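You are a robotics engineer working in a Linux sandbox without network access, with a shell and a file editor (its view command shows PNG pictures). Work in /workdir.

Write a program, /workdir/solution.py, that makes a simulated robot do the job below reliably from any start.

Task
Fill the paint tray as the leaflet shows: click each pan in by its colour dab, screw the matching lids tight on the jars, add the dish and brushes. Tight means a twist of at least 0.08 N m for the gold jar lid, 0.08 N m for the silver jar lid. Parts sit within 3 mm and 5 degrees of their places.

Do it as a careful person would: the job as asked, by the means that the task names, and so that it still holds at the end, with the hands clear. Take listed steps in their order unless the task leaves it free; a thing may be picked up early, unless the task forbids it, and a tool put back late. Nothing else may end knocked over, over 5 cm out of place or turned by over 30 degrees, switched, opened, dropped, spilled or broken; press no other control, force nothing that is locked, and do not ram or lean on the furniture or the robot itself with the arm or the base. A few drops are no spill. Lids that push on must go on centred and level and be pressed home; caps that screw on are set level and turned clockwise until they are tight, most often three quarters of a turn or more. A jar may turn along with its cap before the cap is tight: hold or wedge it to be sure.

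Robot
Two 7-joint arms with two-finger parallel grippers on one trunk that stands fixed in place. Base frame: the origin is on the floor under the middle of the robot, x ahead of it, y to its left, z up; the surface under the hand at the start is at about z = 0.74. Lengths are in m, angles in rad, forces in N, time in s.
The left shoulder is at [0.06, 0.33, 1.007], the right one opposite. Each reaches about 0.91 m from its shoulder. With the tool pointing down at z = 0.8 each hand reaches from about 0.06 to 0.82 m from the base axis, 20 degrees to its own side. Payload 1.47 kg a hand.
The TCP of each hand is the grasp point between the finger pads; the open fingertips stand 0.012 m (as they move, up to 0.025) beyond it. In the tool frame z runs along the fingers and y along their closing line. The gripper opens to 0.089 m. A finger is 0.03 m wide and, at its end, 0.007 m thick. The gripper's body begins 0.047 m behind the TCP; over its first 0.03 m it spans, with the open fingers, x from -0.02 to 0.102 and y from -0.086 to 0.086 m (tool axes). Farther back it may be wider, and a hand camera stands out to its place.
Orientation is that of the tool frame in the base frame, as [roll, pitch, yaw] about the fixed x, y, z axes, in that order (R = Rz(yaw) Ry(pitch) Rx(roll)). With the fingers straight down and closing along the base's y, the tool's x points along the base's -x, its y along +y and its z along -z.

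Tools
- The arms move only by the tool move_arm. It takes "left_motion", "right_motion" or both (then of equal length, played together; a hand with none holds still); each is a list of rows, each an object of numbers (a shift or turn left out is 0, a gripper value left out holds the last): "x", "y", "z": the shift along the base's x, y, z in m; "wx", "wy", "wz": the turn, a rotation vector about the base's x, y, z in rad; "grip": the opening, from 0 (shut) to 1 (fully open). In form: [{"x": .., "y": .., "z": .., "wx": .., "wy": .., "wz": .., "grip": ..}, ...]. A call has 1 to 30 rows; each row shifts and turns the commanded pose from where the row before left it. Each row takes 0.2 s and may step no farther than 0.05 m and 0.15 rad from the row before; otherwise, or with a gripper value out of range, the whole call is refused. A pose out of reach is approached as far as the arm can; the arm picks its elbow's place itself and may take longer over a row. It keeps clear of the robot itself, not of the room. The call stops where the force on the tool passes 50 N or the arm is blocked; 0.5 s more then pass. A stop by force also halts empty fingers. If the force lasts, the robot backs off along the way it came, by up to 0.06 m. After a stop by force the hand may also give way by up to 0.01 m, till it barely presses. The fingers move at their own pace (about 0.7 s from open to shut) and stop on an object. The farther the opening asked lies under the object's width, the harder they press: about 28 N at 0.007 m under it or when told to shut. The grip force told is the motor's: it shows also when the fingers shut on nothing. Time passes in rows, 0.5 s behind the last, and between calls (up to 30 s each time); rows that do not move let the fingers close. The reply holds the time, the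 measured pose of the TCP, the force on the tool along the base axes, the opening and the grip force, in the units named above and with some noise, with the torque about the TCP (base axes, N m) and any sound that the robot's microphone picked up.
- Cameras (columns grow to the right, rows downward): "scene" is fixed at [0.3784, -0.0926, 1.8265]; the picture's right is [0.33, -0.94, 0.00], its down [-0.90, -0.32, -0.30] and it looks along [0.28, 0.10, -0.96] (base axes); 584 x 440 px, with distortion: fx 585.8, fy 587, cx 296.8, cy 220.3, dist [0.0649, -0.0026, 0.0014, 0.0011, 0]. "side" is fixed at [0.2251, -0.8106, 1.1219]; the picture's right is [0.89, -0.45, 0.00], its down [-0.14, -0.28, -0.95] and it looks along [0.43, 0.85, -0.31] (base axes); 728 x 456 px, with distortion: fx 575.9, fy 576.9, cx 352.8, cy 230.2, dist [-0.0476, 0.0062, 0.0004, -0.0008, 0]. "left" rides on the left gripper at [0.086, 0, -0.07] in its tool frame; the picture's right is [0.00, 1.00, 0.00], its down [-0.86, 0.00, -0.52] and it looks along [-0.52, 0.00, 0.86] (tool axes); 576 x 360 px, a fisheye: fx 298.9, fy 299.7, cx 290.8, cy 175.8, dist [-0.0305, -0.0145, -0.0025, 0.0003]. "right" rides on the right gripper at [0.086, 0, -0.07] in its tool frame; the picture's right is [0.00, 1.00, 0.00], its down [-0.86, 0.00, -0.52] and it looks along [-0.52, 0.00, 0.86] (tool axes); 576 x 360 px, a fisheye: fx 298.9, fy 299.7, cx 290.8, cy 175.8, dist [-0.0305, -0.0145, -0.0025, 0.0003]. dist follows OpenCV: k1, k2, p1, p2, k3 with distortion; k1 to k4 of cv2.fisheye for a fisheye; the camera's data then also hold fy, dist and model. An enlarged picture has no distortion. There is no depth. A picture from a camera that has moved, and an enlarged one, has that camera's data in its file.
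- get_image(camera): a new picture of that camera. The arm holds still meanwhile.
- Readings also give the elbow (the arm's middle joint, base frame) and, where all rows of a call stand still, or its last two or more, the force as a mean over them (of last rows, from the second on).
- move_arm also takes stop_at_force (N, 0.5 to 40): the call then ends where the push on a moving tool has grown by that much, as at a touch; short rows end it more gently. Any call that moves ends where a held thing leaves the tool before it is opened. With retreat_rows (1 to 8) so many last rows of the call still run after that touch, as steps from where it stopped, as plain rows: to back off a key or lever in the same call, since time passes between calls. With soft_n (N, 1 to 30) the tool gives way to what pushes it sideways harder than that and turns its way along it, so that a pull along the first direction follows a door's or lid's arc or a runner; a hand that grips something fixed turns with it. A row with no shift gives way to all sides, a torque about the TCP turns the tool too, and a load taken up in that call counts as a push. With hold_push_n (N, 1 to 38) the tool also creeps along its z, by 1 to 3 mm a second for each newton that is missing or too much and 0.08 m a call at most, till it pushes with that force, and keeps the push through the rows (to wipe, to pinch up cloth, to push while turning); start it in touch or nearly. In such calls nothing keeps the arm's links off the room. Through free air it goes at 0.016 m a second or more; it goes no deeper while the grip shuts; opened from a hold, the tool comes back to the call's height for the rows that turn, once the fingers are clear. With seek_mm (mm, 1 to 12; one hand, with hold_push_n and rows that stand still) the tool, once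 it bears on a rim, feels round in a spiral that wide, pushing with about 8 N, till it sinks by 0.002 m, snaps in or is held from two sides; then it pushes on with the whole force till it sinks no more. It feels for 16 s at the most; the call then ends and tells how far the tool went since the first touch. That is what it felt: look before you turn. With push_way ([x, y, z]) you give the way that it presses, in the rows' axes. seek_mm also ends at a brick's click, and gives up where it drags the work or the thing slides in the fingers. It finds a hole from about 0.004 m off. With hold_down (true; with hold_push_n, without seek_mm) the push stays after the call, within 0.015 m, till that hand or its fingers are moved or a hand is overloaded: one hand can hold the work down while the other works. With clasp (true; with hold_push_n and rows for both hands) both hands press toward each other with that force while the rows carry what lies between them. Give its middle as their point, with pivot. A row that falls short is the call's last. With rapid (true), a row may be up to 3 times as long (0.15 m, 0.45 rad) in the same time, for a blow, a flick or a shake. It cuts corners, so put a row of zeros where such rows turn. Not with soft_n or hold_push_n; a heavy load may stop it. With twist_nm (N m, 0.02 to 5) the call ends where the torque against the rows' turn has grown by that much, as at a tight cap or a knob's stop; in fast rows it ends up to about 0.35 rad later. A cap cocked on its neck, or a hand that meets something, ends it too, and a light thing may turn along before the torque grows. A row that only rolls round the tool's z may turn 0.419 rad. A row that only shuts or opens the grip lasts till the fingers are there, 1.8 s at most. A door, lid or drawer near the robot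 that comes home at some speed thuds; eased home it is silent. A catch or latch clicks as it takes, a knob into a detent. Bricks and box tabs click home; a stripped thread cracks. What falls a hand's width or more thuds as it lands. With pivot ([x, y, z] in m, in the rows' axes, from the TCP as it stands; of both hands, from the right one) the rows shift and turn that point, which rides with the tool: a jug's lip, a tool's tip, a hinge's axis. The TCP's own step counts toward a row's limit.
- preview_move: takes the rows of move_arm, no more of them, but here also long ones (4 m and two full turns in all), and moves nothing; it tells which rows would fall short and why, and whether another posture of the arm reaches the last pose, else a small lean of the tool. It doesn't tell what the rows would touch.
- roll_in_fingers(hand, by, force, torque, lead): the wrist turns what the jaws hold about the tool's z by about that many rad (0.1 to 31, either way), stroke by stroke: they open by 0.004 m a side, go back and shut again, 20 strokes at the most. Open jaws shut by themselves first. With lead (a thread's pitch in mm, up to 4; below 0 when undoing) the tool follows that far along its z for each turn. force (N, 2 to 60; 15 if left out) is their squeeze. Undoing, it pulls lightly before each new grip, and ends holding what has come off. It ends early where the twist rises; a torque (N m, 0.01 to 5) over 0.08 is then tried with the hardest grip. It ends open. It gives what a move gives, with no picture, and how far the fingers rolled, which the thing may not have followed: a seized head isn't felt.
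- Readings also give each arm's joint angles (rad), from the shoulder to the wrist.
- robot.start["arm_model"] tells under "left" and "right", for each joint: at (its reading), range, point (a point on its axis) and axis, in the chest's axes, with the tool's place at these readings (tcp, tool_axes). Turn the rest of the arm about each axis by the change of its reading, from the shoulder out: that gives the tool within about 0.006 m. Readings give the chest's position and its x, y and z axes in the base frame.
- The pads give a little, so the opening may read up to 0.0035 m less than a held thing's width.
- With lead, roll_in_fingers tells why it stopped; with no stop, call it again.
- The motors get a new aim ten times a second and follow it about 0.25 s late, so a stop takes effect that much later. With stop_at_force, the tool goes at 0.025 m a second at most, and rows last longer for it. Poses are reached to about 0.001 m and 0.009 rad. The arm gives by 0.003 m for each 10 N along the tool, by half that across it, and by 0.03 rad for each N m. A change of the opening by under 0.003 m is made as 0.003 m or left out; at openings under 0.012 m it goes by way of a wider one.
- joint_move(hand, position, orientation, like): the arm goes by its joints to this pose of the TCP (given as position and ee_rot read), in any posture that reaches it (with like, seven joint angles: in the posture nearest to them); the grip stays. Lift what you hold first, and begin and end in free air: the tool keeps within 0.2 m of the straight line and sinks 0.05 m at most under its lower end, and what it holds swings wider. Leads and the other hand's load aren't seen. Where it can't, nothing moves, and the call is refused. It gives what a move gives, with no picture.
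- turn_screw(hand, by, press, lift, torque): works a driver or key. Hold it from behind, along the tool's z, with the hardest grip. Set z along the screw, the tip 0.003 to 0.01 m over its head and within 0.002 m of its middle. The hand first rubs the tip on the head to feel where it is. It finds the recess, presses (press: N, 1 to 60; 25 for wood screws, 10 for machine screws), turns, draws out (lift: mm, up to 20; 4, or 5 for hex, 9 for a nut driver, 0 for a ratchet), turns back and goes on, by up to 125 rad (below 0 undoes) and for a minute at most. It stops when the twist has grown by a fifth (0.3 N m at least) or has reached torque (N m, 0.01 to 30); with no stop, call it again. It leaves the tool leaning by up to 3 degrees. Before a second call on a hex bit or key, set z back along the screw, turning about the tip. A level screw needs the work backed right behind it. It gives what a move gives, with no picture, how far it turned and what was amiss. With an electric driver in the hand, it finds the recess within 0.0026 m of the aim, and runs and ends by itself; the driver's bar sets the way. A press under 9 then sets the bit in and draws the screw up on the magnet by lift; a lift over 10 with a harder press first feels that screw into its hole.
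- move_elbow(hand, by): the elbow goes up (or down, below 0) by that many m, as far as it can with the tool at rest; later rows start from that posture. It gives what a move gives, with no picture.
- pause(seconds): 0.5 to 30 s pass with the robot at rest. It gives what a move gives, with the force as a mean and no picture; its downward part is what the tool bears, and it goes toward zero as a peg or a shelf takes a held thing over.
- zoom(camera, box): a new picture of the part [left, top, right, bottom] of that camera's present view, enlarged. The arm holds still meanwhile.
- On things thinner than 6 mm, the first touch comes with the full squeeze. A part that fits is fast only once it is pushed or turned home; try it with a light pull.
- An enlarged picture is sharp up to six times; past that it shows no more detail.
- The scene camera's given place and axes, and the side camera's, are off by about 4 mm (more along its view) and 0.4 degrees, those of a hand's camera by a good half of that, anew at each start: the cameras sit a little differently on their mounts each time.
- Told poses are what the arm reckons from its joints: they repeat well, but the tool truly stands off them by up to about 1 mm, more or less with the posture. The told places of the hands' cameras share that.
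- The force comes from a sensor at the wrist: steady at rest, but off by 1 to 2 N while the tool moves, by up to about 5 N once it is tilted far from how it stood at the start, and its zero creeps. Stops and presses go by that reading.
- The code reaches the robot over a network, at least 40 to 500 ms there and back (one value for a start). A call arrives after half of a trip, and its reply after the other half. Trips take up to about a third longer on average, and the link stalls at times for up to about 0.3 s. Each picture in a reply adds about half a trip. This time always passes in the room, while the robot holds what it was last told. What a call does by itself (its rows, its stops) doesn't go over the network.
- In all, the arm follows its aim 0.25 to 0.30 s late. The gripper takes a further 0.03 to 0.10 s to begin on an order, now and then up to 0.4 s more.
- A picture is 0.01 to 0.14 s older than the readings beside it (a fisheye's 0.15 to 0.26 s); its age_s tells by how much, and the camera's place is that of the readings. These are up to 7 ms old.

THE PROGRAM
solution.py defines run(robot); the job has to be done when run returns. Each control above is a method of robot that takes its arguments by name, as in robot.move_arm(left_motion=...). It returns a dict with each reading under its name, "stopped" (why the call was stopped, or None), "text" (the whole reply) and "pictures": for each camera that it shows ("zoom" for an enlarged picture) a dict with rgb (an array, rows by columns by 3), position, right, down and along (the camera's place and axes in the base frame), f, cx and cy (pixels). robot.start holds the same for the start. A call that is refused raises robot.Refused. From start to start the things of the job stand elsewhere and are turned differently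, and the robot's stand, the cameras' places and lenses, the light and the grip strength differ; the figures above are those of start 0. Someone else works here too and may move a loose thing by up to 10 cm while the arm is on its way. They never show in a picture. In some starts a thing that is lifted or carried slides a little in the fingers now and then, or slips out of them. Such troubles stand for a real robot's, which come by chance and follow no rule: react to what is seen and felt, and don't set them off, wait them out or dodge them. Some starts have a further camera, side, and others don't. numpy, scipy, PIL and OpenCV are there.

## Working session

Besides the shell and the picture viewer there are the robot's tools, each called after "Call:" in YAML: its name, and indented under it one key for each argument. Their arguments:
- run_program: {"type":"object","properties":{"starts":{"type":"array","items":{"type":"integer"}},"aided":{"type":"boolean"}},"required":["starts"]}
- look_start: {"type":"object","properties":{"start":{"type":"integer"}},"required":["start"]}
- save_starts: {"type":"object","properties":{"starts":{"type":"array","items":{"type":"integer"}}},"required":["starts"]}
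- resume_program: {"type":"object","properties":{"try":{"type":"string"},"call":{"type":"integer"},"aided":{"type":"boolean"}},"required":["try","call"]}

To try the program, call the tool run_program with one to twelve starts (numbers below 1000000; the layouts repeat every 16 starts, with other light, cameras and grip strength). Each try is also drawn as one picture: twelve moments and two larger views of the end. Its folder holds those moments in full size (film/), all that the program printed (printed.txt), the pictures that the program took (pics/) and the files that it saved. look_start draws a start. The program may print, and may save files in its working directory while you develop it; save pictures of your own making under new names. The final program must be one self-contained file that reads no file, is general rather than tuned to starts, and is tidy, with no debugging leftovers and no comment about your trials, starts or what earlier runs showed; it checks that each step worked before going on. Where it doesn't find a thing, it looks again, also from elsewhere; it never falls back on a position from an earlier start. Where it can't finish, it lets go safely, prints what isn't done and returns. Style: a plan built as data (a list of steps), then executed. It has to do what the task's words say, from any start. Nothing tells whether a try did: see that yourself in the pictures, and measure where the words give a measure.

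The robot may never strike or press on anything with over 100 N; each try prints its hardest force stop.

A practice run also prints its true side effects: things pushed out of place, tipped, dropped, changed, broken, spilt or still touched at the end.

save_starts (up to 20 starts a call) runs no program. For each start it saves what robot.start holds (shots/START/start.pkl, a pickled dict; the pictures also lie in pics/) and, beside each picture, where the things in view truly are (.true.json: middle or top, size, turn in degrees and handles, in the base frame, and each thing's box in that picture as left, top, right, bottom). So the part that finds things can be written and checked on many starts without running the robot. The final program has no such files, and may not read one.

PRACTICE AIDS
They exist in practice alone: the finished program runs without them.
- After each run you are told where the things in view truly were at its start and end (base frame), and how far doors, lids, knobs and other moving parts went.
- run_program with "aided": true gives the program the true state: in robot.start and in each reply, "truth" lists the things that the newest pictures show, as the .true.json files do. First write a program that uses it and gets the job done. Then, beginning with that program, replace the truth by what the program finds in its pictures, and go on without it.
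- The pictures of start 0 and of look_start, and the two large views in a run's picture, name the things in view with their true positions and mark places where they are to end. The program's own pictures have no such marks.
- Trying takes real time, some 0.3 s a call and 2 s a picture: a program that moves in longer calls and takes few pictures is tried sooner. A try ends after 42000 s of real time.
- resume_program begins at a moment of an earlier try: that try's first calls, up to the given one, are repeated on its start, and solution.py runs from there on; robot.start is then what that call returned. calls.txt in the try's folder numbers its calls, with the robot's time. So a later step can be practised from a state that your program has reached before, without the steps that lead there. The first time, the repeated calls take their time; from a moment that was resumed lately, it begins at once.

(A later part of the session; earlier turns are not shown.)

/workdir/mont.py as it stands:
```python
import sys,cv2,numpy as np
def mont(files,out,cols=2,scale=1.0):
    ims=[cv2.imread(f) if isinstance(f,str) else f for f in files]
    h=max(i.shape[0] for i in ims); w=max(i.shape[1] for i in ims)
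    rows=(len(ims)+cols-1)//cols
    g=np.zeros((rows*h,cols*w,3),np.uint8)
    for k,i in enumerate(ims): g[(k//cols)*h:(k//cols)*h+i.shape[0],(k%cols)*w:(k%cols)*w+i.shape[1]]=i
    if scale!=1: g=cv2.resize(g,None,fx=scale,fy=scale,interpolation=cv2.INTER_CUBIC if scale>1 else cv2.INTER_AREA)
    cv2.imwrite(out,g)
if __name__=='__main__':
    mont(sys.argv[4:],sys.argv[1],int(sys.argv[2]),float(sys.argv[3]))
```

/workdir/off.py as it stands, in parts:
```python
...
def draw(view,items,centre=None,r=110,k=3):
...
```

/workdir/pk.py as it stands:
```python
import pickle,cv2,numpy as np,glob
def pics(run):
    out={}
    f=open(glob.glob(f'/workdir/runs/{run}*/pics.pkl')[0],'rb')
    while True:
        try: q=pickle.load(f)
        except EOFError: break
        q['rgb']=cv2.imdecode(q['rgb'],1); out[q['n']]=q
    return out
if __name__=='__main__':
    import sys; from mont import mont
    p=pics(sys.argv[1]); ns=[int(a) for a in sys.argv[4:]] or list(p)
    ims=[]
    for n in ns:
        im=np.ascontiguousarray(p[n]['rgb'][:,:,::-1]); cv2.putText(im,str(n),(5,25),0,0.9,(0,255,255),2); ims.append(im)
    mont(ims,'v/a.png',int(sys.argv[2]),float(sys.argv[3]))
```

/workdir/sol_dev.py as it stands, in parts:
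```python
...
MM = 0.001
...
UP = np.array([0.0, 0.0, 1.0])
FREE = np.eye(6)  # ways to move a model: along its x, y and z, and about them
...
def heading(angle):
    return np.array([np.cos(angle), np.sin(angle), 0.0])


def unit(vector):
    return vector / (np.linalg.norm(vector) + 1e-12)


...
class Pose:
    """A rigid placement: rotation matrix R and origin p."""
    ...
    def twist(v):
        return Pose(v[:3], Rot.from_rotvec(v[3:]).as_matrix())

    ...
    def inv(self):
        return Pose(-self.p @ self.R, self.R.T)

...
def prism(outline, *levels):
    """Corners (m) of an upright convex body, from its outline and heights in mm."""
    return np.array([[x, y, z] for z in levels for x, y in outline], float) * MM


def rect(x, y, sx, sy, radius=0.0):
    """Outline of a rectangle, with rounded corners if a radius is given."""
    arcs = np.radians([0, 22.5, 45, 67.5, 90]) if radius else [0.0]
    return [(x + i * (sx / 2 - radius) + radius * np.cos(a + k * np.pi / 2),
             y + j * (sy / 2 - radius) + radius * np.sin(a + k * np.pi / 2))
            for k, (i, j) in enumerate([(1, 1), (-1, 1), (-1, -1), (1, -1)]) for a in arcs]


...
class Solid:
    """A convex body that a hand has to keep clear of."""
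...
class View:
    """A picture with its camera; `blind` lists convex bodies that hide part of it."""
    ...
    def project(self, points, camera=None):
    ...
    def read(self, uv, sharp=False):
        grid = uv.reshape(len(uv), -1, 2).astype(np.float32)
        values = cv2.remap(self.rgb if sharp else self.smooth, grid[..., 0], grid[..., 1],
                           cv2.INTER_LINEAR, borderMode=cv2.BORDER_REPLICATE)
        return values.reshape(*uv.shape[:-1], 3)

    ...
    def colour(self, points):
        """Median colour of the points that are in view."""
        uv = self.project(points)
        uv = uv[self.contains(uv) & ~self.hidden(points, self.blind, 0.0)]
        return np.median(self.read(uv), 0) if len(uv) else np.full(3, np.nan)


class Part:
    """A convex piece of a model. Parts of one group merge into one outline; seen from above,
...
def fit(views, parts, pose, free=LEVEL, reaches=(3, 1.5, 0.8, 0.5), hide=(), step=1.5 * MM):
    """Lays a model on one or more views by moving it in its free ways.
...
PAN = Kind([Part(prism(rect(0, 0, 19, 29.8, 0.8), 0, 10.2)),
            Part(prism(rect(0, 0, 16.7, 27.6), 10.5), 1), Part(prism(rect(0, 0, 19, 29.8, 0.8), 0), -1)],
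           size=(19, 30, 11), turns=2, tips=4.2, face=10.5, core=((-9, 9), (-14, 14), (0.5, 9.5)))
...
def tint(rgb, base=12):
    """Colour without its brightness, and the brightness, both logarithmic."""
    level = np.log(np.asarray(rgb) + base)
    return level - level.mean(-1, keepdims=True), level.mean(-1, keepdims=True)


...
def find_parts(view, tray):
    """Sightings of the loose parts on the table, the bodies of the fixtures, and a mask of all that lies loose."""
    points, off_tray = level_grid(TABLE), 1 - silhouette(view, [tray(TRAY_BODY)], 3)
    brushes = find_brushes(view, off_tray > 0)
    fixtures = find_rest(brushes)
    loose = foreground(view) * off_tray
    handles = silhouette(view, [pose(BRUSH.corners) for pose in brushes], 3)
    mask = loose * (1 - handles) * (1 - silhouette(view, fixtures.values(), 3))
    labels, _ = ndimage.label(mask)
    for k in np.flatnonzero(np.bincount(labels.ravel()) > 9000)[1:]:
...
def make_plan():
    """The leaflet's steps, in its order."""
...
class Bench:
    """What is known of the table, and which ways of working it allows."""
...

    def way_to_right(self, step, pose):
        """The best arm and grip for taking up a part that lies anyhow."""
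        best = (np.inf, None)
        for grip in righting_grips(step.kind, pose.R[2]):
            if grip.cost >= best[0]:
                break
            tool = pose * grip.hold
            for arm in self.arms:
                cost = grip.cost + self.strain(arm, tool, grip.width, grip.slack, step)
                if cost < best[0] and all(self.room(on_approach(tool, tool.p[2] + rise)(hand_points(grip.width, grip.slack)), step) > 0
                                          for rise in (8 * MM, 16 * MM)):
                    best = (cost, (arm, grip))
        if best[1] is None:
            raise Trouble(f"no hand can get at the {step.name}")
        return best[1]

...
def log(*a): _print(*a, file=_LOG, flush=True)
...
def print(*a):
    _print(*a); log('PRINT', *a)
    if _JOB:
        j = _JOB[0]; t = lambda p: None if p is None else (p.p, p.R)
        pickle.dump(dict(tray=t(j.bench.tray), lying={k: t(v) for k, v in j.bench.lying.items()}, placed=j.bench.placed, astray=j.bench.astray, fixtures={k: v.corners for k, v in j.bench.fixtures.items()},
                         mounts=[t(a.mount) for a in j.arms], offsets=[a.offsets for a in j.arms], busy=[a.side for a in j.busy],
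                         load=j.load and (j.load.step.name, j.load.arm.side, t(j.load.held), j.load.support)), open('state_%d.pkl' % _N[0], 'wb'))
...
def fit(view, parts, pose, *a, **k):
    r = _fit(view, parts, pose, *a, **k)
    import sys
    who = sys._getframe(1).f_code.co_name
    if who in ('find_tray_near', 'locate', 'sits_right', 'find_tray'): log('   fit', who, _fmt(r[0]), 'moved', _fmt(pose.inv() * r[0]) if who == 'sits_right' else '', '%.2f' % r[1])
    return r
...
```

```bash
cd /workdir && grep -E "^(PERFORM|inspect|way_to_right|DROP|PRINT|FASTEN)" runs/028_start17/log.txt | sed -E 's/ pan//g; s/way_to_right/wtr/; s/rest<.*//' | cut -c1-130 | sed -n '62,215p'; ls runs/028_start17 | grep -c insp
```

```text
wtr red -> (right grip<-10.1 0.0 26.3|180.0 176.5> w30 c1.3 
inspect red -> (<729.9 -120.2 739.9|-71.4 1.2> 3.9562) [21s]
PERFORM pink
DROP wall
PRINT pink: dropped on purpose (wall)
PERFORM pink
inspect pink -> (<672.1 92.3 749.5|-59.3 179.6> 5.9240) [26s]
wtr pink -> (left grip<-8.9 0.0 -17.9|-0.0 0.3> w30 c21.1 
inspect pink -> (<669.2 119.7 749.6|160.9 179.8> 5.8806) [27s]
wtr pink -> (right grip<-0.0 -11.7 -17.5|90.0 57.5> w19 c15.3 
PRINT pink: a finger met something at the pink
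PERFORM pink
inspect pink -> (<669.4 119.7 749.8|-19.1 179.7> 5.9930) [30s]
wtr pink -> (left grip<-17.6 0.0 -17.3|-0.0 57.5> w30 c14.7 
inspect pink -> (<670.8 118.0 749.4|-149.7 88.2> 4.6296) [26s]
wtr pink -> (left grip<18.3 0.0 20.0|0.0 149.1> w30 c3.2 
inspect pink -> (<669.8 120.5 750.2|-17.5 179.2> 5.9591) [26s]
wtr pink -> (left grip<-17.6 0.0 -17.3|-0.0 57.6> w30 c14.7 
inspect pink -> (<669.2 118.1 748.4|88.8 88.3> 5.4571) [25s]
wtr pink -> (left grip<-18.3 0.0 20.0|180.0 149.0> w30 c3.1 
inspect pink -> (<669.2 118.4 749.3|160.2 178.6> 6.1093) [24s]
wtr pink -> (left grip<13.8 0.0 -18.1|-180.0 58.5> w30 c15.9 
PRINT pink: the pink will not lie upright
PERFORM pink
inspect pink -> (<669.8 117.0 748.2|84.1 88.4> 4.7513) [29s]
wtr pink -> (left grip<-18.4 0.0 20.0|180.0 148.9> w30 c3.1 
inspect pink -> (<668.8 120.9 749.5|-19.2 179.5> 6.2988) [29s]
wtr pink -> (left grip<-13.5 0.0 -18.2|-0.0 57.8> w30 c15.9 
inspect pink -> (<650.9 118.3 749.3|-139.2 88.5> 4.7360) [28s]
wtr pink -> (left grip<18.4 0.0 20.0|0.0 148.8> w30 c3.1 
inspect pink -> (<650.3 119.1 750.3|-18.9 179.6> 5.7752) [25s]
wtr pink -> (left grip<-17.4 0.0 -17.4|-0.0 57.1> w30 c14.8 
inspect pink -> (<649.6 116.1 748.9|77.8 88.8> 4.9997) [26s]
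wtr pink -> (left grip<-18.5 0.0 19.9|180.0 148.5> w30 c3.1 
PRINT pink: the pink will not lie upright
PERFORM pink
inspect pink -> (<650.2 119.3 749.8|160.1 178.2> 5.7663) [25s]
wtr pink -> (left grip<18.1 0.0 -17.0|-180.0 59.0> w30 c14.6 
inspect pink -> (<649.0 117.0 748.7|85.0 88.5> 5.2932) [28s]
wtr pink -> (left grip<-18.4 0.0 19.9|180.0 148.8> w30 c3.1 
inspect pink -> (<651.3 119.7 749.9|25.8 179.4> 6.0989) [24s]
wtr pink -> (left grip<-0.0 -11.7 -17.5|90.0 57.2> w19 c15.3 
inspect pink -> (<650.3 117.0 755.4|-18.2 89.6> 4.4658) [27s]
wtr pink -> (left grip<-0.0 -13.2 24.5|-90.0 147.7> w19 c2.7 
inspect pink -> (<645.9 117.2 749.5|-64.1 179.9> 5.7372) [26s]
wtr pink -> (left grip<-13.4 0.0 -18.2|-0.0 57.4> w30 c16.0 
PRINT pink: the pink will not lie upright
PERFORM pink
inspect pink -> (<654.1 134.2 750.0|-112.8 179.9> 6.4211) [22s]
wtr pink -> (right grip<17.5 0.0 -17.3|-180.0 57.3> w30 c14.7 
inspect pink -> (<484.6 184.1 748.7|8.3 90.1> 4.9288) [27s]
wtr pink -> (right grip<22.3 0.0 15.8|0.0 135.7> w30 c3.8 
inspect pink -> (<489.7 179.2 749.7|141.4 179.1> 6.1090) [26s]
wtr pink -> (left grip<17.8 0.0 -17.2|-180.0 58.2> w30 c14.6 
inspect pink -> (<486.4 177.0 748.4|16.9 87.8> 5.7421) [22s]
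wtr pink -> (left grip<-18.2 0.0 20.1|180.0 149.5> w30 c3.1 
inspect pink -> (<493.0 180.5 750.1|-19.1 179.4> 6.0779) [23s]
wtr pink -> (left grip<-17.6 0.0 -17.3|-0.0 57.5> w30 c14.7 
PRINT pink: the pink will not lie upright
PERFORM pink
inspect pink -> (<488.2 181.3 748.9|-150.8 90.1> 5.3241) [20s]
wtr pink -> (left grip<-18.3 -0.0 15.4|-180.0 89.9> w30 c10.0 
inspect pink -> (<495.8 178.1 748.7|171.4 89.0> 5.0865) [22s]
wtr pink -> (left grip<-18.5 0.0 19.8|180.0 148.3> w30 c3.1 
inspect pink -> (<491.6 179.8 750.4|-19.9 179.1> 6.3375) [24s]
wtr pink -> (right grip<0.0 16.1 -16.5|-90.0 58.2> w19 c14.2 
PRINT pink: the right hand did not arrive (it fell short)
PRINT pink: the right hand did not arrive (it fell short)
PERFORM pink
inspect pink -> (<493.8 179.5 750.7|-19.7 179.3> 5.9312) [25s]
wtr pink -> (right grip<0.0 16.1 -16.6|-90.0 58.0> w19 c14.2 
inspect pink -> (<467.5 162.7 754.0|-138.8 90.1> 5.3388) [21s]
wtr pink -> (right grip<-0.0 -13.5 24.5|-90.0 147.2> w19 c2.7 
inspect pink -> (<470.7 158.7 749.6|-128.5 179.1> 6.1721) [23s]
wtr pink -> (right grip<13.1 0.0 -18.3|-180.0 56.6> w30 c16.0 
inspect pink -> (<463.9 166.2 749.3|-34.8 87.6> 2.9695) [23s]
wtr pink -> (right grip<-17.3 0.0 18.9|180.0 149.7> w30 c3.1 
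inspect pink -> (<472.9 160.0 751.0|50.2 170.9> 5.1225) [20s]
wtr pink -> (right grip<-17.7 0.0 -14.0|-0.0 66.4> w30 c13.6 
PRINT pink: the right hand did not arrive (it fell short)
PRINT pink: the right hand did not arrive (it fell short)
PERFORM purple
DROP place
PRINT purple: dropped on purpose (place)
PERFORM purple
inspect purple -> (<624.1 -98.4 768.4|91.6 173.8> 1.9879) [18s]
wtr purple -> (right grip<-16.1 0.0 -18.3|-0.0 61.3> w30 c15.6 
inspect purple -> (<729.1 -133.2 748.8|116.4 88.8> 4.1713) [18s]
wtr purple -> (right grip<21.4 -0.0 19.2|180.0 114.1> w30 c4.1 
inspect purple -> (<728.3 -141.0 751.0|-118.1 179.7> 5.0946) [20s]
wtr purple -> (left grip<0.0 15.8 -16.6|-90.0 57.2> w19 c14.2 
inspect purple -> (<632.9 126.4 754.1|151.0 89.2> 4.1287) [22s]
wtr purple -> (right grip<-0.0 -16.2 19.8|-90.0 125.2> w19 c3.3 
inspect purple -> (<550.1 117.8 739.5|-147.0 0.6> 4.3719) [24s]
PERFORM blue
DROP tray
PRINT blue: dropped on purpose (tray)
PERFORM blue
inspect blue -> (<622.2 91.9 753.5|0.8 88.8> 5.4277) [22s]
wtr blue -> (right grip<0.0 21.5 15.8|90.0 148.5> w19 c3.5 
inspect blue -> (<589.1 120.3 739.9|-137.8 0.3> 4.7654) [26s]
PERFORM teal
DROP place
PRINT teal: dropped on purpose (place)
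PERFORM teal
inspect teal -> (<568.1 2.9 767.4|90.4 179.4> 3.4743) [25s]
wtr teal -> (left grip<13.2 0.0 -18.3|-180.0 57.0> w30 c15.9 
inspect teal -> (<581.0 121.0 752.3|16.5 178.2> 5.2893) [27s]
wtr teal -> (right grip<0.0 13.7 -14.9|-90.0 58.5> w19 c13.8 
PRINT teal: a finger met something at the teal
PERFORM teal
inspect teal -> (<580.9 121.3 750.3|16.5 179.3> 6.2975) [23s]
wtr teal -> (right grip<-17.7 0.0 -17.2|-0.0 58.0> w30 c14.7 
inspect teal -> (<565.0 122.6 748.6|102.0 89.0> 5.0258) [27s]
wtr teal -> (right grip<21.0 0.0 15.1|0.0 136.8> w30 c3.8 
inspect teal -> (<568.0 121.2 739.6|-47.0 0.2> 5.0438) [26s]
PERFORM green
DROP tray
PRINT green: dropped on purpose (tray)
PERFORM green
inspect green -> (<589.0 -19.2 769.5|72.8 169.5> 4.3021) [21s]
wtr green -> (left grip<-0.0 -12.7 -15.1|90.0 55.5> w19 c13.8 
inspect green -> (<594.9 120.9 754.2|-67.7 89.6> 4.4238) [29s]
wtr green -> (right grip<0.0 13.3 24.5|90.0 147.7> w19 c2.7 
inspect green -> (<590.4 118.7 739.7|-138.0 0.5> 4.4273) [25s]
PERFORM brown
DROP tray
PRINT brown: dropped on purpose (tray)
PERFORM brown
inspect brown -> (<402.7 -108.9 749.6|47.3 175.4> 4.6436) [19s]
wtr brown -> (left grip<16.3 0.0 -18.3|-180.0 61.7> w30 c15.4 
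inspect brown -> (<415.2 -104.6 748.8|113.5 89.0> 3.6121) [21s]
wtr brown -> (left grip<-18.5 0.0 19.8|180.0 148.3> w30 c3.1 
PRINT brown: the left hand did not arrive (it fell short)
PERFORM brown
inspect brown -> (<412.4 -80.5 750.7|131.0 179.5> 5.4084) [23s]
wtr brown -> (left grip<-0.0 -15.7 -16.7|90.0 56.9> w19 c14.2 
inspect brown -> (<414.7 -75.4 754.7|137.1 90.3> 2.9305) [27s]
wtr brown -> (left grip<-0.0 -13.6 24.4|-90.0 147.0> w19 c2.8 
inspect brown -> (<409.1 -78.9 750.3|41.1 177.0> 4.5125) [21s]
wtr brown -> (left grip<18.5 0.0 -16.7|-180.0 60.1> w30 c14.5 
PRINT brown: a finger met something at the brown
PERFORM brown
inspect brown -> (<409.2 -78.8 750.5|40.7 178.2> 6.2602) [23s]
wtr brown -> (left grip<-16.9 0.0 -17.7|-0.0 55.5> w30 c14.9 
inspect brown -> (<401.2 -90.6 749.2|-127.8 177.5> 5.9369) [26s]
wtr brown -> (left grip<-14.3 0.0 -17.9|-0.0 59.8> w30 c15.7 
inspect brown -> (<408.7 -80.1 748.4|111.3 90.2> 4.1066) [22s]
wtr brown -> (right grip<-18.9 0.0 19.5|180.0 147.1> w30 c3.1 
inspect brown -> (<410.0 -80.4 749.4|-144.5 179.7> 6.2894) [23s]
wtr brown -> (left grip<13.3 0.0 -18.3|-180.0 57.2> w30 c16.0 
inspect brown -> (<416.7 -87.8 750.1|135.6 178.9> 5.5133) [21s]
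wtr brown -> (left grip<17.8 0.0 -17.2|-180.0 58.1> w30 c14.7 
PRINT brown: the brown will not lie upright
98
```

```bash
cd /workdir && cat > insp.py <<'EOF'
from off import *
import glob
def unview(d):
    data=dict(d['data']); data['rgb']=cv2.imdecode(data['rgb'],1)
    v=View(data,Pose(),d['blind']); v.camera=Pose(*d['camera']); return v
def unbench(b):
    B=Bench(make_plan(),[]); B.tray=Pose(*b['tray']); B.lying={k:Pose(*v) for k,v in b['lying'].items()}; B.placed=b['placed']; B.astray=b['astray']; B.colours=b['colours']; B.fixtures={k:Solid(v) for k,v in b['fixtures'].items()}; return B
def load(f):
    d=pickle.load(open(f,'rb')); d['views']=[unview(v) for v in d['views']]; d['bench']=unbench(d['bench']); d['found']=Pose(*d['found']); d['step']=[s for s in d['bench'].plan if s.name==d['name']][0]; return d
def strip(d,pose=None,r=55,k=2,outline=False,label=''):
    pose=pose or d['found']; kind=d['step'].kind
    ims=[]
    for v in d['views']:
        im=draw(v,[(kind.parts,pose,(0,255,0))] if outline else [],pose(kind.middle),r,k)
        im=cv2.resize(im,(int(2*r*k),int(2*r*k))); ims.append(im)
    im=np.hstack(ims); cv2.putText(im,label,(3,14),0,0.5,(0,255,255),1); return im
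if __name__=='__main__':
    fs=sorted(glob.glob('runs/%s*/insp_*.pkl'%sys.argv[1])); cols=int(sys.argv[2]); r=int(sys.argv[3]); k=float(sys.argv[4])
    ims=[]
    for i in map(int,sys.argv[5:]):
        d=load(fs[i]); ims.append(strip(d,r=r,k=k,label='%d %s %.0f %.1f'%(i,d['name'],np.degrees(d['found'].lean),d['score'])))
    mont(ims,'v/a.png',cols,1)
EOF
python insp.py 028 3 60 1.3 0 3 5 6 7 8 9 13 15 17 19 22 23 25 45 46 47 48 49 50 51 52 53 54
```

```text
(no output)
```

View /workdir/v/a.png

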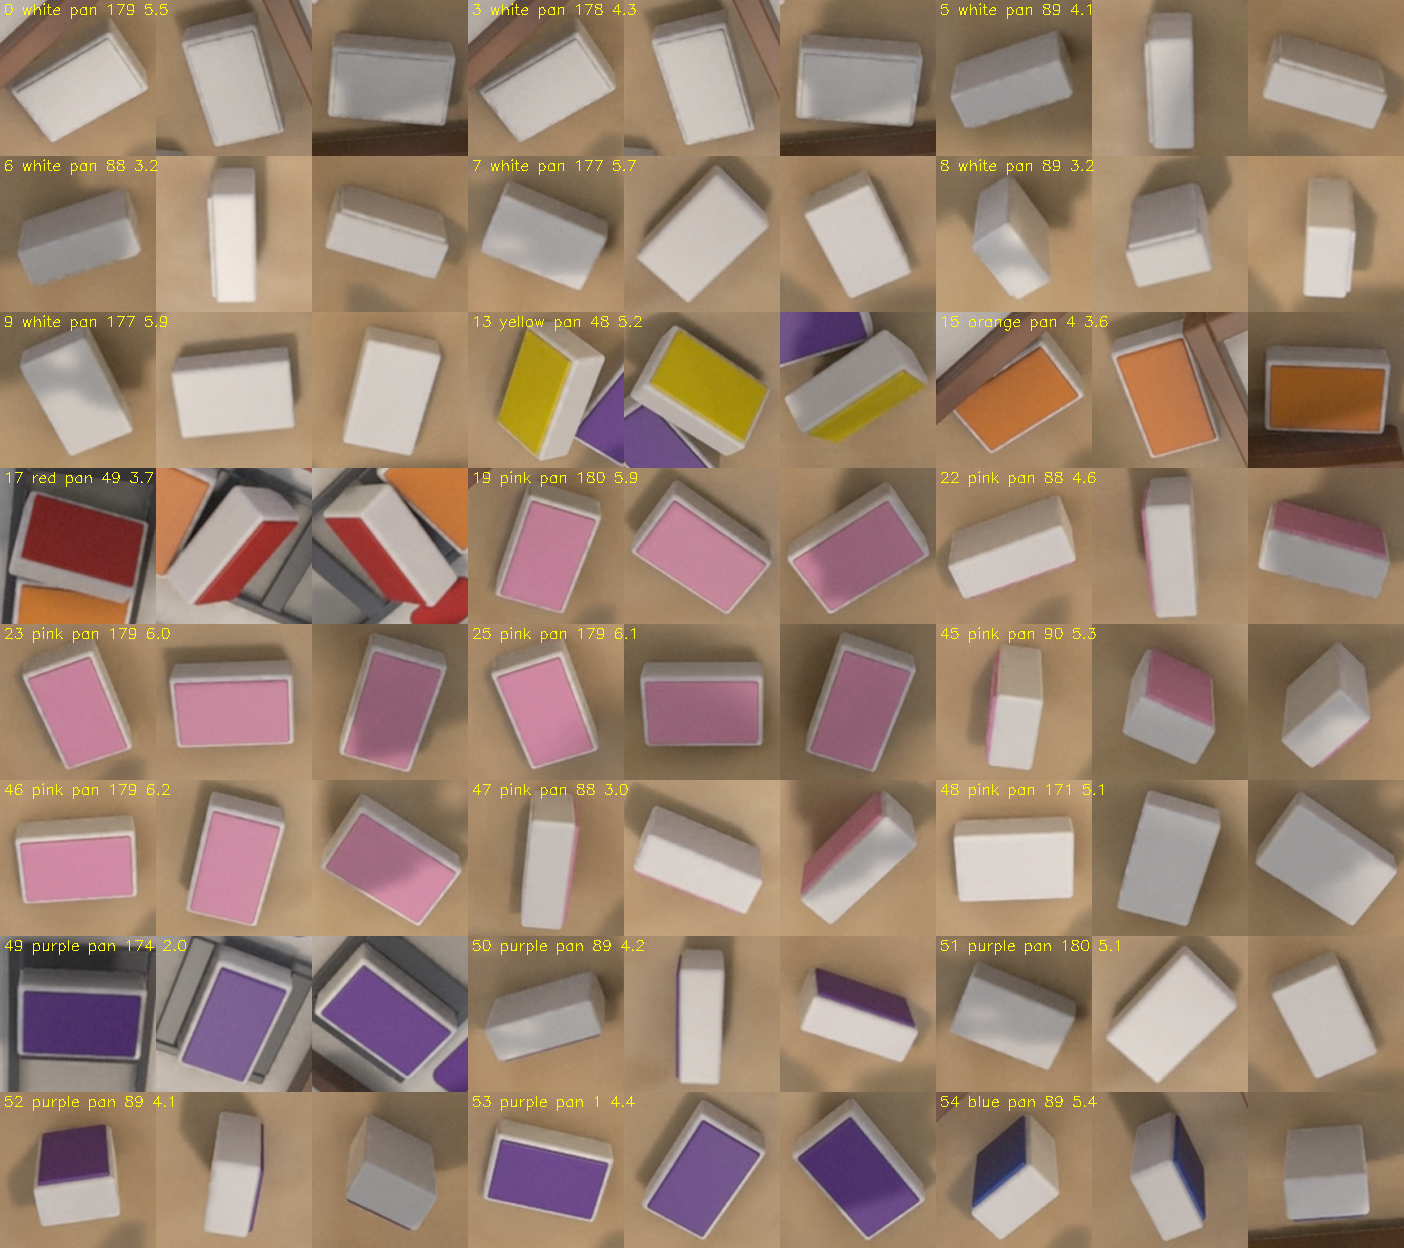

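```bash
cd /workdir && cat > t5.py <<'EOF'
from insp import *
fs=sorted(glob.glob('runs/028*/insp_*.pkl'))
BOX=[Part(prism(rect(0,0,19,29.8,0.8),0,10.2))]
ims=[]
for i in (0,5,19,22,49,50):
    d=load(fs[i]); p=d['found']
    flip=Pose(PAN.middle)*Pose.twist(np.pi*FREE[3])*Pose(-PAN.middle)
    if p.lean>2.5: p=p*flip
    elif i==5: p=p*flip
    p,s=fit(d['views'],PAN.parts,p,FREE,(2,1,0.6),step=0.7*MM)
    ims.append(strip(d,p,r=60,k=3.4,outline=True,label='%d %s %.2f'%(i,fmt(p),s)))
mont(ims[:3],'v/a.png',1,1); mont(ims[3:],'v/b.png',1,1)
EOF
python t5.py
```

```text
(no output)
```

View /workdir/v/a.png

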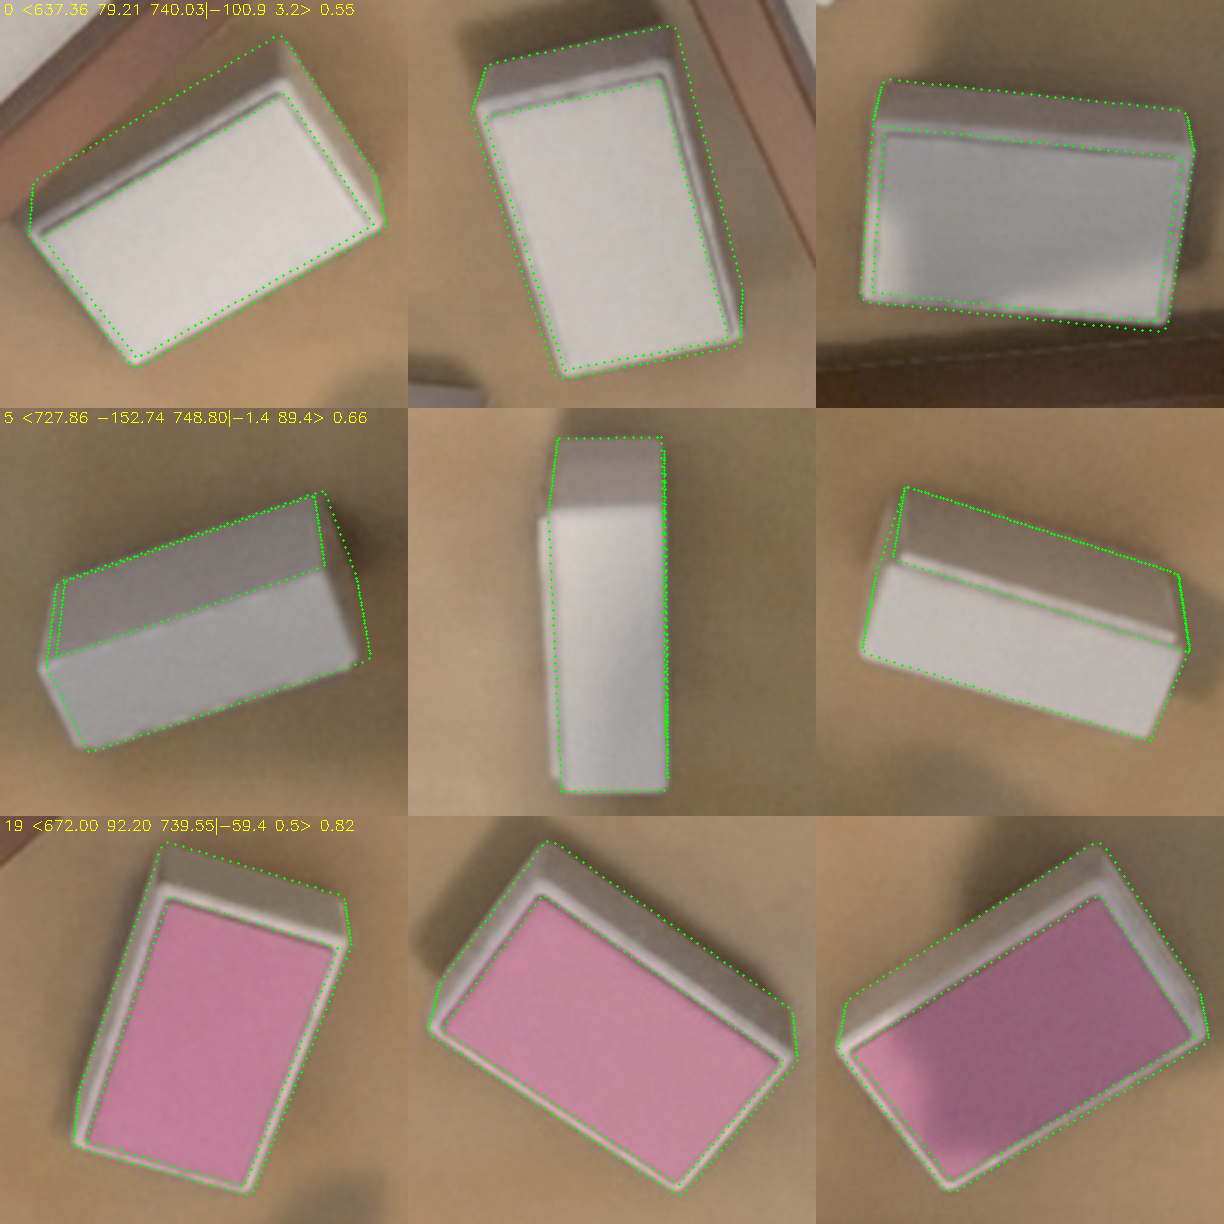

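```bash
cd /workdir && cat > t5.py <<'EOF'
from insp import *
fs=sorted(glob.glob('runs/028*/insp_*.pkl'))
flip=Pose(np.array([0,0,5.1])*MM)*Pose.twist(np.pi*FREE[3])*Pose(-np.array([0,0,5.1])*MM)
def feat(v,p):
    eye=p.inv()(v.camera.p); d=unit(eye-10*MM*UP)
    if d[2]<0.12: return None
    out=[]
    for k,(a,b) in enumerate([(9.5,14.9),(14.9,9.5)]*2):
        n,t=heading(k*np.pi/2),heading(k*np.pi/2+np.pi/2)
        w=n@unit(eye-n*a*MM)
        if w<0.15: continue
        across=unit(np.cross(t,d)); 
        pts=n*a*MM+10.2*MM*UP+np.linspace(-0.7,0.7,15)[:,None,None]*b*MM*t+np.linspace(-2.2,2.2,23)[:,None]*MM*across
        prof=np.log(np.median(v.read(v.project(p(pts)),sharp=True),0)+20)
        ex=(np.abs(np.diff(prof,axis=0)).sum(0)-np.abs(prof[-1]-prof[0])).mean()
        out.append(ex)
    c=v.colour(p(PAN.face))
    return out,np.linalg.norm(tint(c,45)[0]),c.mean(),d[2]
for i,f in enumerate(fs):
    d=load(f); p=d['found']
    s=''
    for q in (p,p*flip):
        r=[feat(v,q) for v in d['views']]
        s+=' | '+' '.join('(%s h%.2f)'%(','.join('%.2f'%e for e in x[0]),x[1]) for x in r if x)
    if i<26 or i>44: print(i,d['name'][:5],'%3.0f'%np.degrees(p.lean),s)
EOF
python t5.py
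```

```text
0 white 179  |  | (0.39,0.21 h0.06) (0.17 h0.06) (0.22 h0.03)
1 white 179  |  | (0.53,0.25 h0.06) (0.28 h0.05) (0.22 h0.03)
2 white 178  |  | (0.52,0.24 h0.06) (0.21 h0.06) (0.23 h0.03)
3 white 178  |  | (0.21,0.47 h0.06) (0.24 h0.06) (0.24 h0.03)
4 white 179  |  | (0.19,0.07 h0.07) ( h0.04) (0.13,0.22 h0.07)
5 white  89  | (0.19 h0.19) | (0.05 h0.07)
6 white  88  | (0.05 h0.08) | (0.23 h0.20)
7 white 177  |  | (0.03 h0.03) (0.00 h0.06) (0.04 h0.05)
8 white  89  | (0.19,0.03 h0.22) | (0.27 h0.09)
9 white 177  |  | (0.07 h0.05) (0.00 h0.06) (0.01 h0.05)
10 white 178  |  | (0.06 h0.06) (0.00 h0.06) (0.01 h0.05)
11 white 177  |  | (0.06 h0.06) (0.00 h0.06) (0.01 h0.05)
12 white 177  |  | (0.10,0.14 h0.06) (0.21 h0.06) (0.24 h0.06)
13 yello  48  | (0.21,0.54 h1.04) (0.22 h1.02) (0.66,0.28 h0.88) | 
14 yello   1  | (0.66 h1.03) (0.68 h0.79) (0.64,0.73 h0.86) | 
15 orang   4  | (1.07,0.51 h0.73) (1.04 h0.62) (0.80 h0.67) | 
16 orang   1  | (1.00 h0.78) (0.98 h0.66) (0.63 h0.72) | 
17 red p  49  | (0.06 h0.60) (0.54,0.29 h0.77) (0.24,0.62 h0.74) | 
18 red p   1  | (0.84,1.37 h0.69) (1.33 h0.59) (1.03,0.97 h0.74) | 
19 pink  180  |  | (0.90 h0.31) (0.73 h0.29) (0.62 h0.28)
20 pink  180  |  | (0.84 h0.32) (0.72 h0.29) (0.69 h0.28)
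21 pink  180  |  | (0.83 h0.32) (0.73 h0.29) (0.68 h0.28)
22 pink   88  | (0.05 h0.31) | (0.03 h0.18)
23 pink  179  |  | (0.85 h0.31) (0.73 h0.29) (0.64 h0.28)
24 pink   88  | (0.06 h0.27) | (0.03 h0.18)
25 pink  179  |  | (0.83 h0.32) (0.52 h0.28) (0.57 h0.28)
45 pink   90  | (0.09 h0.31) | (0.03,0.09 h0.15)
46 pink  179  |  | (0.85 h0.31) (0.74 h0.29) (0.55,0.63 h0.29)
47 pink   88  | (0.01 h0.12) | (0.06,0.11 h0.34)
48 pink  171  |  | (0.08 h0.05) (0.07 h0.02) (0.04 h0.02)
49 purpl 174  |  | (1.02 h0.38) (1.28 h0.28) (1.39 h0.39)
50 purpl  89  | (0.06,0.05 h0.09) | (0.04,0.14 h0.21)
51 purpl 180  |  | (0.01 h0.03) (0.04 h0.06) (0.03 h0.06)
52 purpl  89  | (0.05 h0.26) | (0.10,0.04 h0.11)
53 purpl   1  | (1.28 h0.39) (1.46 h0.31) (1.17,0.84 h0.38) | 
54 blue   89  | (0.04,0.10 h0.13) (0.30,0.06 h0.10) | (0.01 h0.10)
55 blue    0  | (1.05 h0.55) (1.24 h0.42) (1.04,0.78 h0.54) | 
56 teal  179  |  | (1.00,1.39 h0.62) (1.38,1.00 h0.46) (1.13 h0.55)
57 teal  178  |  | (0.09,0.03 h0.05) (0.01,0.01 h0.05) (0.04 h0.02)
58 teal  179  |  | (0.09,0.03 h0.05) (0.15,0.07 h0.01) (0.03 h0.01)
59 teal   89  | (0.07 h0.33) | (0.07,0.31 h0.20)
60 teal    0  | (0.95 h0.62) (0.97 h0.46) (0.94,0.84 h0.61) | 
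61 green 170  |  | (0.01 h0.01) (0.02 h0.05) (0.10 h0.04)
62 green  90  | (0.14 h0.37) | (0.07,0.01 h0.10) (0.28,0.14 h0.10)
63 green   1  | (1.22 h0.40) (1.47 h0.32) (0.92,0.66 h0.36) | 
64 brown 175  |  | (0.17 h0.06) (0.21 h0.06) (0.26 h0.06)
65 brown  89  | (0.03 h0.20) | (0.17 h0.05)
66 brown 179  |  | (0.04 h0.06) (0.00 h0.06) (0.02 h0.05)
67 brown  90  | (0.08,0.07 h0.22) | (0.25 h0.10)
68 brown 177  |  | (0.09 h0.05) (0.01 h0.06) (0.02 h0.05)
69 brown 178  |  | (0.14 h0.06) (0.00 h0.06) (0.02 h0.06)
70 brown 177  |  | (0.11,0.17 h0.05) (0.19 h0.06) (0.22 h0.06)
71 brown  90  | (0.14 h0.05) | (0.02 h0.20)
72 brown 180  |  | (0.18 h0.06) (0.23 h0.06) (0.22 h0.06)
73 brown 179  |  | (0.27,0.08 h0.05) (0.01 h0.06) (0.02 h0.05)
74 brown  89  | (0.28 h0.19) | (0.00 h0.07)
75 brown 170  |  | (0.18 h0.05) (0.33,0.13 h0.06) (0.03 h0.06)
76 brown  88  | (0.07,0.11 h0.21) (0.05,0.21 h0.20) | (0.23 h0.09)
77 brown 179  |  | (0.01 h0.06) (0.00 h0.06) (0.01 h0.05)
78 brown  91  | (0.08,0.00 h0.07) | (0.30 h0.20)
79 brown 179  |  | (0.02 h0.06) (0.00 h0.06) (0.02 h0.05)
80 brown  89  | (0.11,0.03 h0.23) | (0.25 h0.10)
81 brown 178  |  | (0.15 h0.06) (0.01 h0.06) (0.02 h0.06)
82 brown  90  | (0.06,0.17 h0.20) | (0.26 h0.11)
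83 brown 177  |  | (0.11 h0.06) (0.00 h0.06) (0.01 h0.05)
84 brown 177  |  | (0.17,0.17 h0.06) (0.21 h0.06) (0.26 h0.06)
85 brown  91  | (0.10,0.18 h0.06) | (0.07 h0.21)
86 brown 177  |  | (0.27 h0.06) (0.10 h0.06) (0.20 h0.06)
87 brown 179  |  | (0.02 h0.06) (0.00 h0.06) (0.00,0.06 h0.06)
88 brown  89  | (0.15 h0.06) | (0.03 h0.20)
89 brown 179  |  | (0.28 h0.05) (0.20 h0.05) (0.22 h0.06)
90 brown  90  | (0.23 h0.19) | (0.02 h0.06)
91 brown 180  |  | (0.17 h0.06) (0.19 h0.06) (0.24 h0.06)
92 grey   91  | (0.04 h0.09) | (0.00,0.11 h0.20) (0.12,0.03 h0.21)
93 grey  173  |  | (1.07 h0.02) (1.06 h0.02) (0.76 h0.03)
94 grey   88  | (0.00,0.57 h0.07) (0.56,0.18 h0.05) | (0.10 h0.18)
95 grey    0  | (1.19 h0.02) (1.13 h0.02) (0.73 h0.03) | 
96 black   1  | (0.79 h0.00) (2.18,1.48 h0.05) (2.05,0.69 h0.01) | 
97 black   0  | (1.10 h0.02) (1.56 h0.05) (1.17 h0.02) | 
```

```bash
cd /workdir && cat > t5.py <<'EOF'
from insp import *
fs=sorted(glob.glob('runs/028*/insp_*.pkl'))
flip=Pose(np.array([0,0,5.1])*MM)*Pose.twist(np.pi*FREE[3])*Pose(-np.array([0,0,5.1])*MM)
def feat(v,p):
    eye=p.inv()(v.camera.p); d=unit(eye-10*MM*UP)
    if d[2]<0.12: return []
    out=[]
    for k,(a,b) in enumerate([(9.5,14.9),(14.9,9.5)]*2):
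        n,t=heading(k*np.pi/2),heading(k*np.pi/2+np.pi/2)
        w=n@unit(eye-n*a*MM)
        if w<0.15: continue
        across=unit(np.cross(t,d)); across*=-np.sign(across@(n-UP))
        inn=min(2.2,1.4*a*d[2]); ou=min(2.2,7*w)
        pts=n*a*MM+10.2*MM*UP+np.linspace(-0.7,0.7,15)[:,None,None]*b*MM*t+np.linspace(-ou,inn,23)[:,None]*MM*across
        prof=np.log(np.median(v.read(v.project(p(pts)),sharp=True),0)+20)
        ex=(np.abs(np.diff(prof,axis=0)).sum(0)-np.abs(prof[-1]-prof[0])).mean()
        out.append((ex,(prof[0]-prof[-1]).max(),w*d[2]*b))
    return out
for i,f in enumerate(fs):
    d=load(f); p=d['found']
    if not 1<p.lean<2: continue
    s=''
    for q in (p,p*flip):
        s+=' | '+' '.join('(%.2f s%.2f w%.1f)'%e for v in d['views'] for e in feat(v,q))
    print(i,d['name'][:5],'%3.0f'%np.degrees(p.lean),s)
EOF
python t5.py
```

```text
5 white  89  | (0.19 s0.62 w5.1) | (0.05 s0.30 w5.1)
6 white  88  | (0.05 s0.31 w5.5) | (0.23 s0.63 w4.7)
8 white  89  | (0.19 s0.26 w1.2) (0.03 s0.56 w2.1) | (0.27 s0.52 w3.2)
22 pink   88  | (0.05 s0.75 w5.2) | (0.03 s0.57 w5.0)
24 pink   88  | (0.06 s0.74 w5.1) | (0.03 s0.64 w4.9)
26 pink   88  | (0.05 s0.72 w5.2) | (0.02 s0.63 w4.7)
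28 pink   88  | (0.04 s0.74 w5.2) | (0.04 s0.60 w5.0)
30 pink   89  | (0.04 s0.73 w5.1) | (0.03 s0.57 w5.0)
32 pink   89  | (0.07 s0.75 w5.1) | (0.03 s0.61 w5.0)
34 pink   90  | (0.10 s0.65 w3.3) | (0.04 s0.55 w3.2)
37 pink   90  | (0.01 s0.93 w5.2) | (0.06 s0.48 w3.0) (0.07 s0.21 w0.5)
39 pink   88  | (0.00 s0.93 w3.5) (0.17 s0.41 w0.7) (0.37 s0.30 w0.5) (0.17 s0.61 w2.8) | (0.09 s0.47 w4.7)
41 pink   90  | (0.00 s0.96 w5.3) | (0.30 s0.34 w0.4) (0.04 s0.48 w1.7)
42 pink   89  | (0.30 s0.31 w0.5) (0.04 s0.48 w1.8) | (0.01 s0.95 w5.2)
45 pink   90  | (0.09 s0.62 w3.1) | (0.03 s0.48 w2.3) (0.06 s0.18 w1.0)
47 pink   88  | (0.01 s0.52 w5.4) | (0.06 s0.69 w3.0) (0.12 s0.51 w0.5)
50 purpl  89  | (0.06 s0.42 w5.2) (0.00 s-0.17 w0.7) | (0.04 s1.50 w4.5) (0.12 s0.94 w0.6)
52 purpl  89  | (0.05 s1.47 w3.5) | (0.09 s0.21 w0.8) (0.04 s0.33 w2.8)
54 blue   89  | (0.04 s1.53 w2.6) (0.09 s1.15 w1.3) (0.30 s0.78 w1.0) (0.06 s1.38 w1.7) | (0.01 s0.41 w3.2)
59 teal   89  | (0.07 s1.62 w5.2) | (0.07 s0.47 w3.3) (0.18 s0.10 w0.5)
62 green  90  | (0.14 s1.58 w3.2) | (0.07 s-0.02 w1.1) (0.01 s0.47 w2.2) (0.22 s-0.04 w0.8) (0.14 s0.19 w1.3)
65 brown  89  | (0.03 s0.60 w5.3) | (0.17 s0.49 w4.8)
67 brown  90  | (0.08 s0.26 w1.0) (0.07 s0.57 w1.8) | (0.25 s0.52 w3.4)
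71 brown  90  | (0.14 s0.46 w4.9) | (0.02 s0.61 w5.2)
74 brown  89  | (0.28 s0.56 w5.3) | (0.00 s0.54 w4.8)
76 brown  88  | (0.07 s0.54 w2.2) (0.11 s0.62 w0.6) (0.05 s0.52 w2.0) (0.21 s0.22 w0.5) | (0.23 s0.58 w5.0)
78 brown  91  | (0.07 s0.05 w0.5) (0.00 s0.51 w4.1) | (0.30 s0.46 w4.7)
80 brown  89  | (0.11 s0.28 w1.3) (0.03 s0.62 w2.1) | (0.25 s0.54 w3.2)
82 brown  90  | (0.06 s0.69 w3.2) (0.15 s0.32 w0.6) | (0.26 s0.59 w5.0)
85 brown  91  | (0.08 s0.08 w0.5) (0.18 s0.49 w4.1) | (0.07 s0.51 w4.7)
88 brown  89  | (0.15 s0.47 w5.3) | (0.03 s0.57 w5.0)
90 brown  90  | (0.23 s0.59 w5.0) | (0.02 s0.39 w5.2)
92 grey   91  | (0.04 s0.77 w5.0) | (0.00 s0.83 w3.9) (0.09 s0.37 w0.7) (0.12 s0.27 w0.6) (0.03 s0.87 w2.8)
94 grey   88  | (0.00 s0.90 w3.3) (0.53 s0.35 w0.6) (0.54 s0.34 w0.5) (0.18 s0.57 w2.6) | (0.10 s0.48 w4.8)
```

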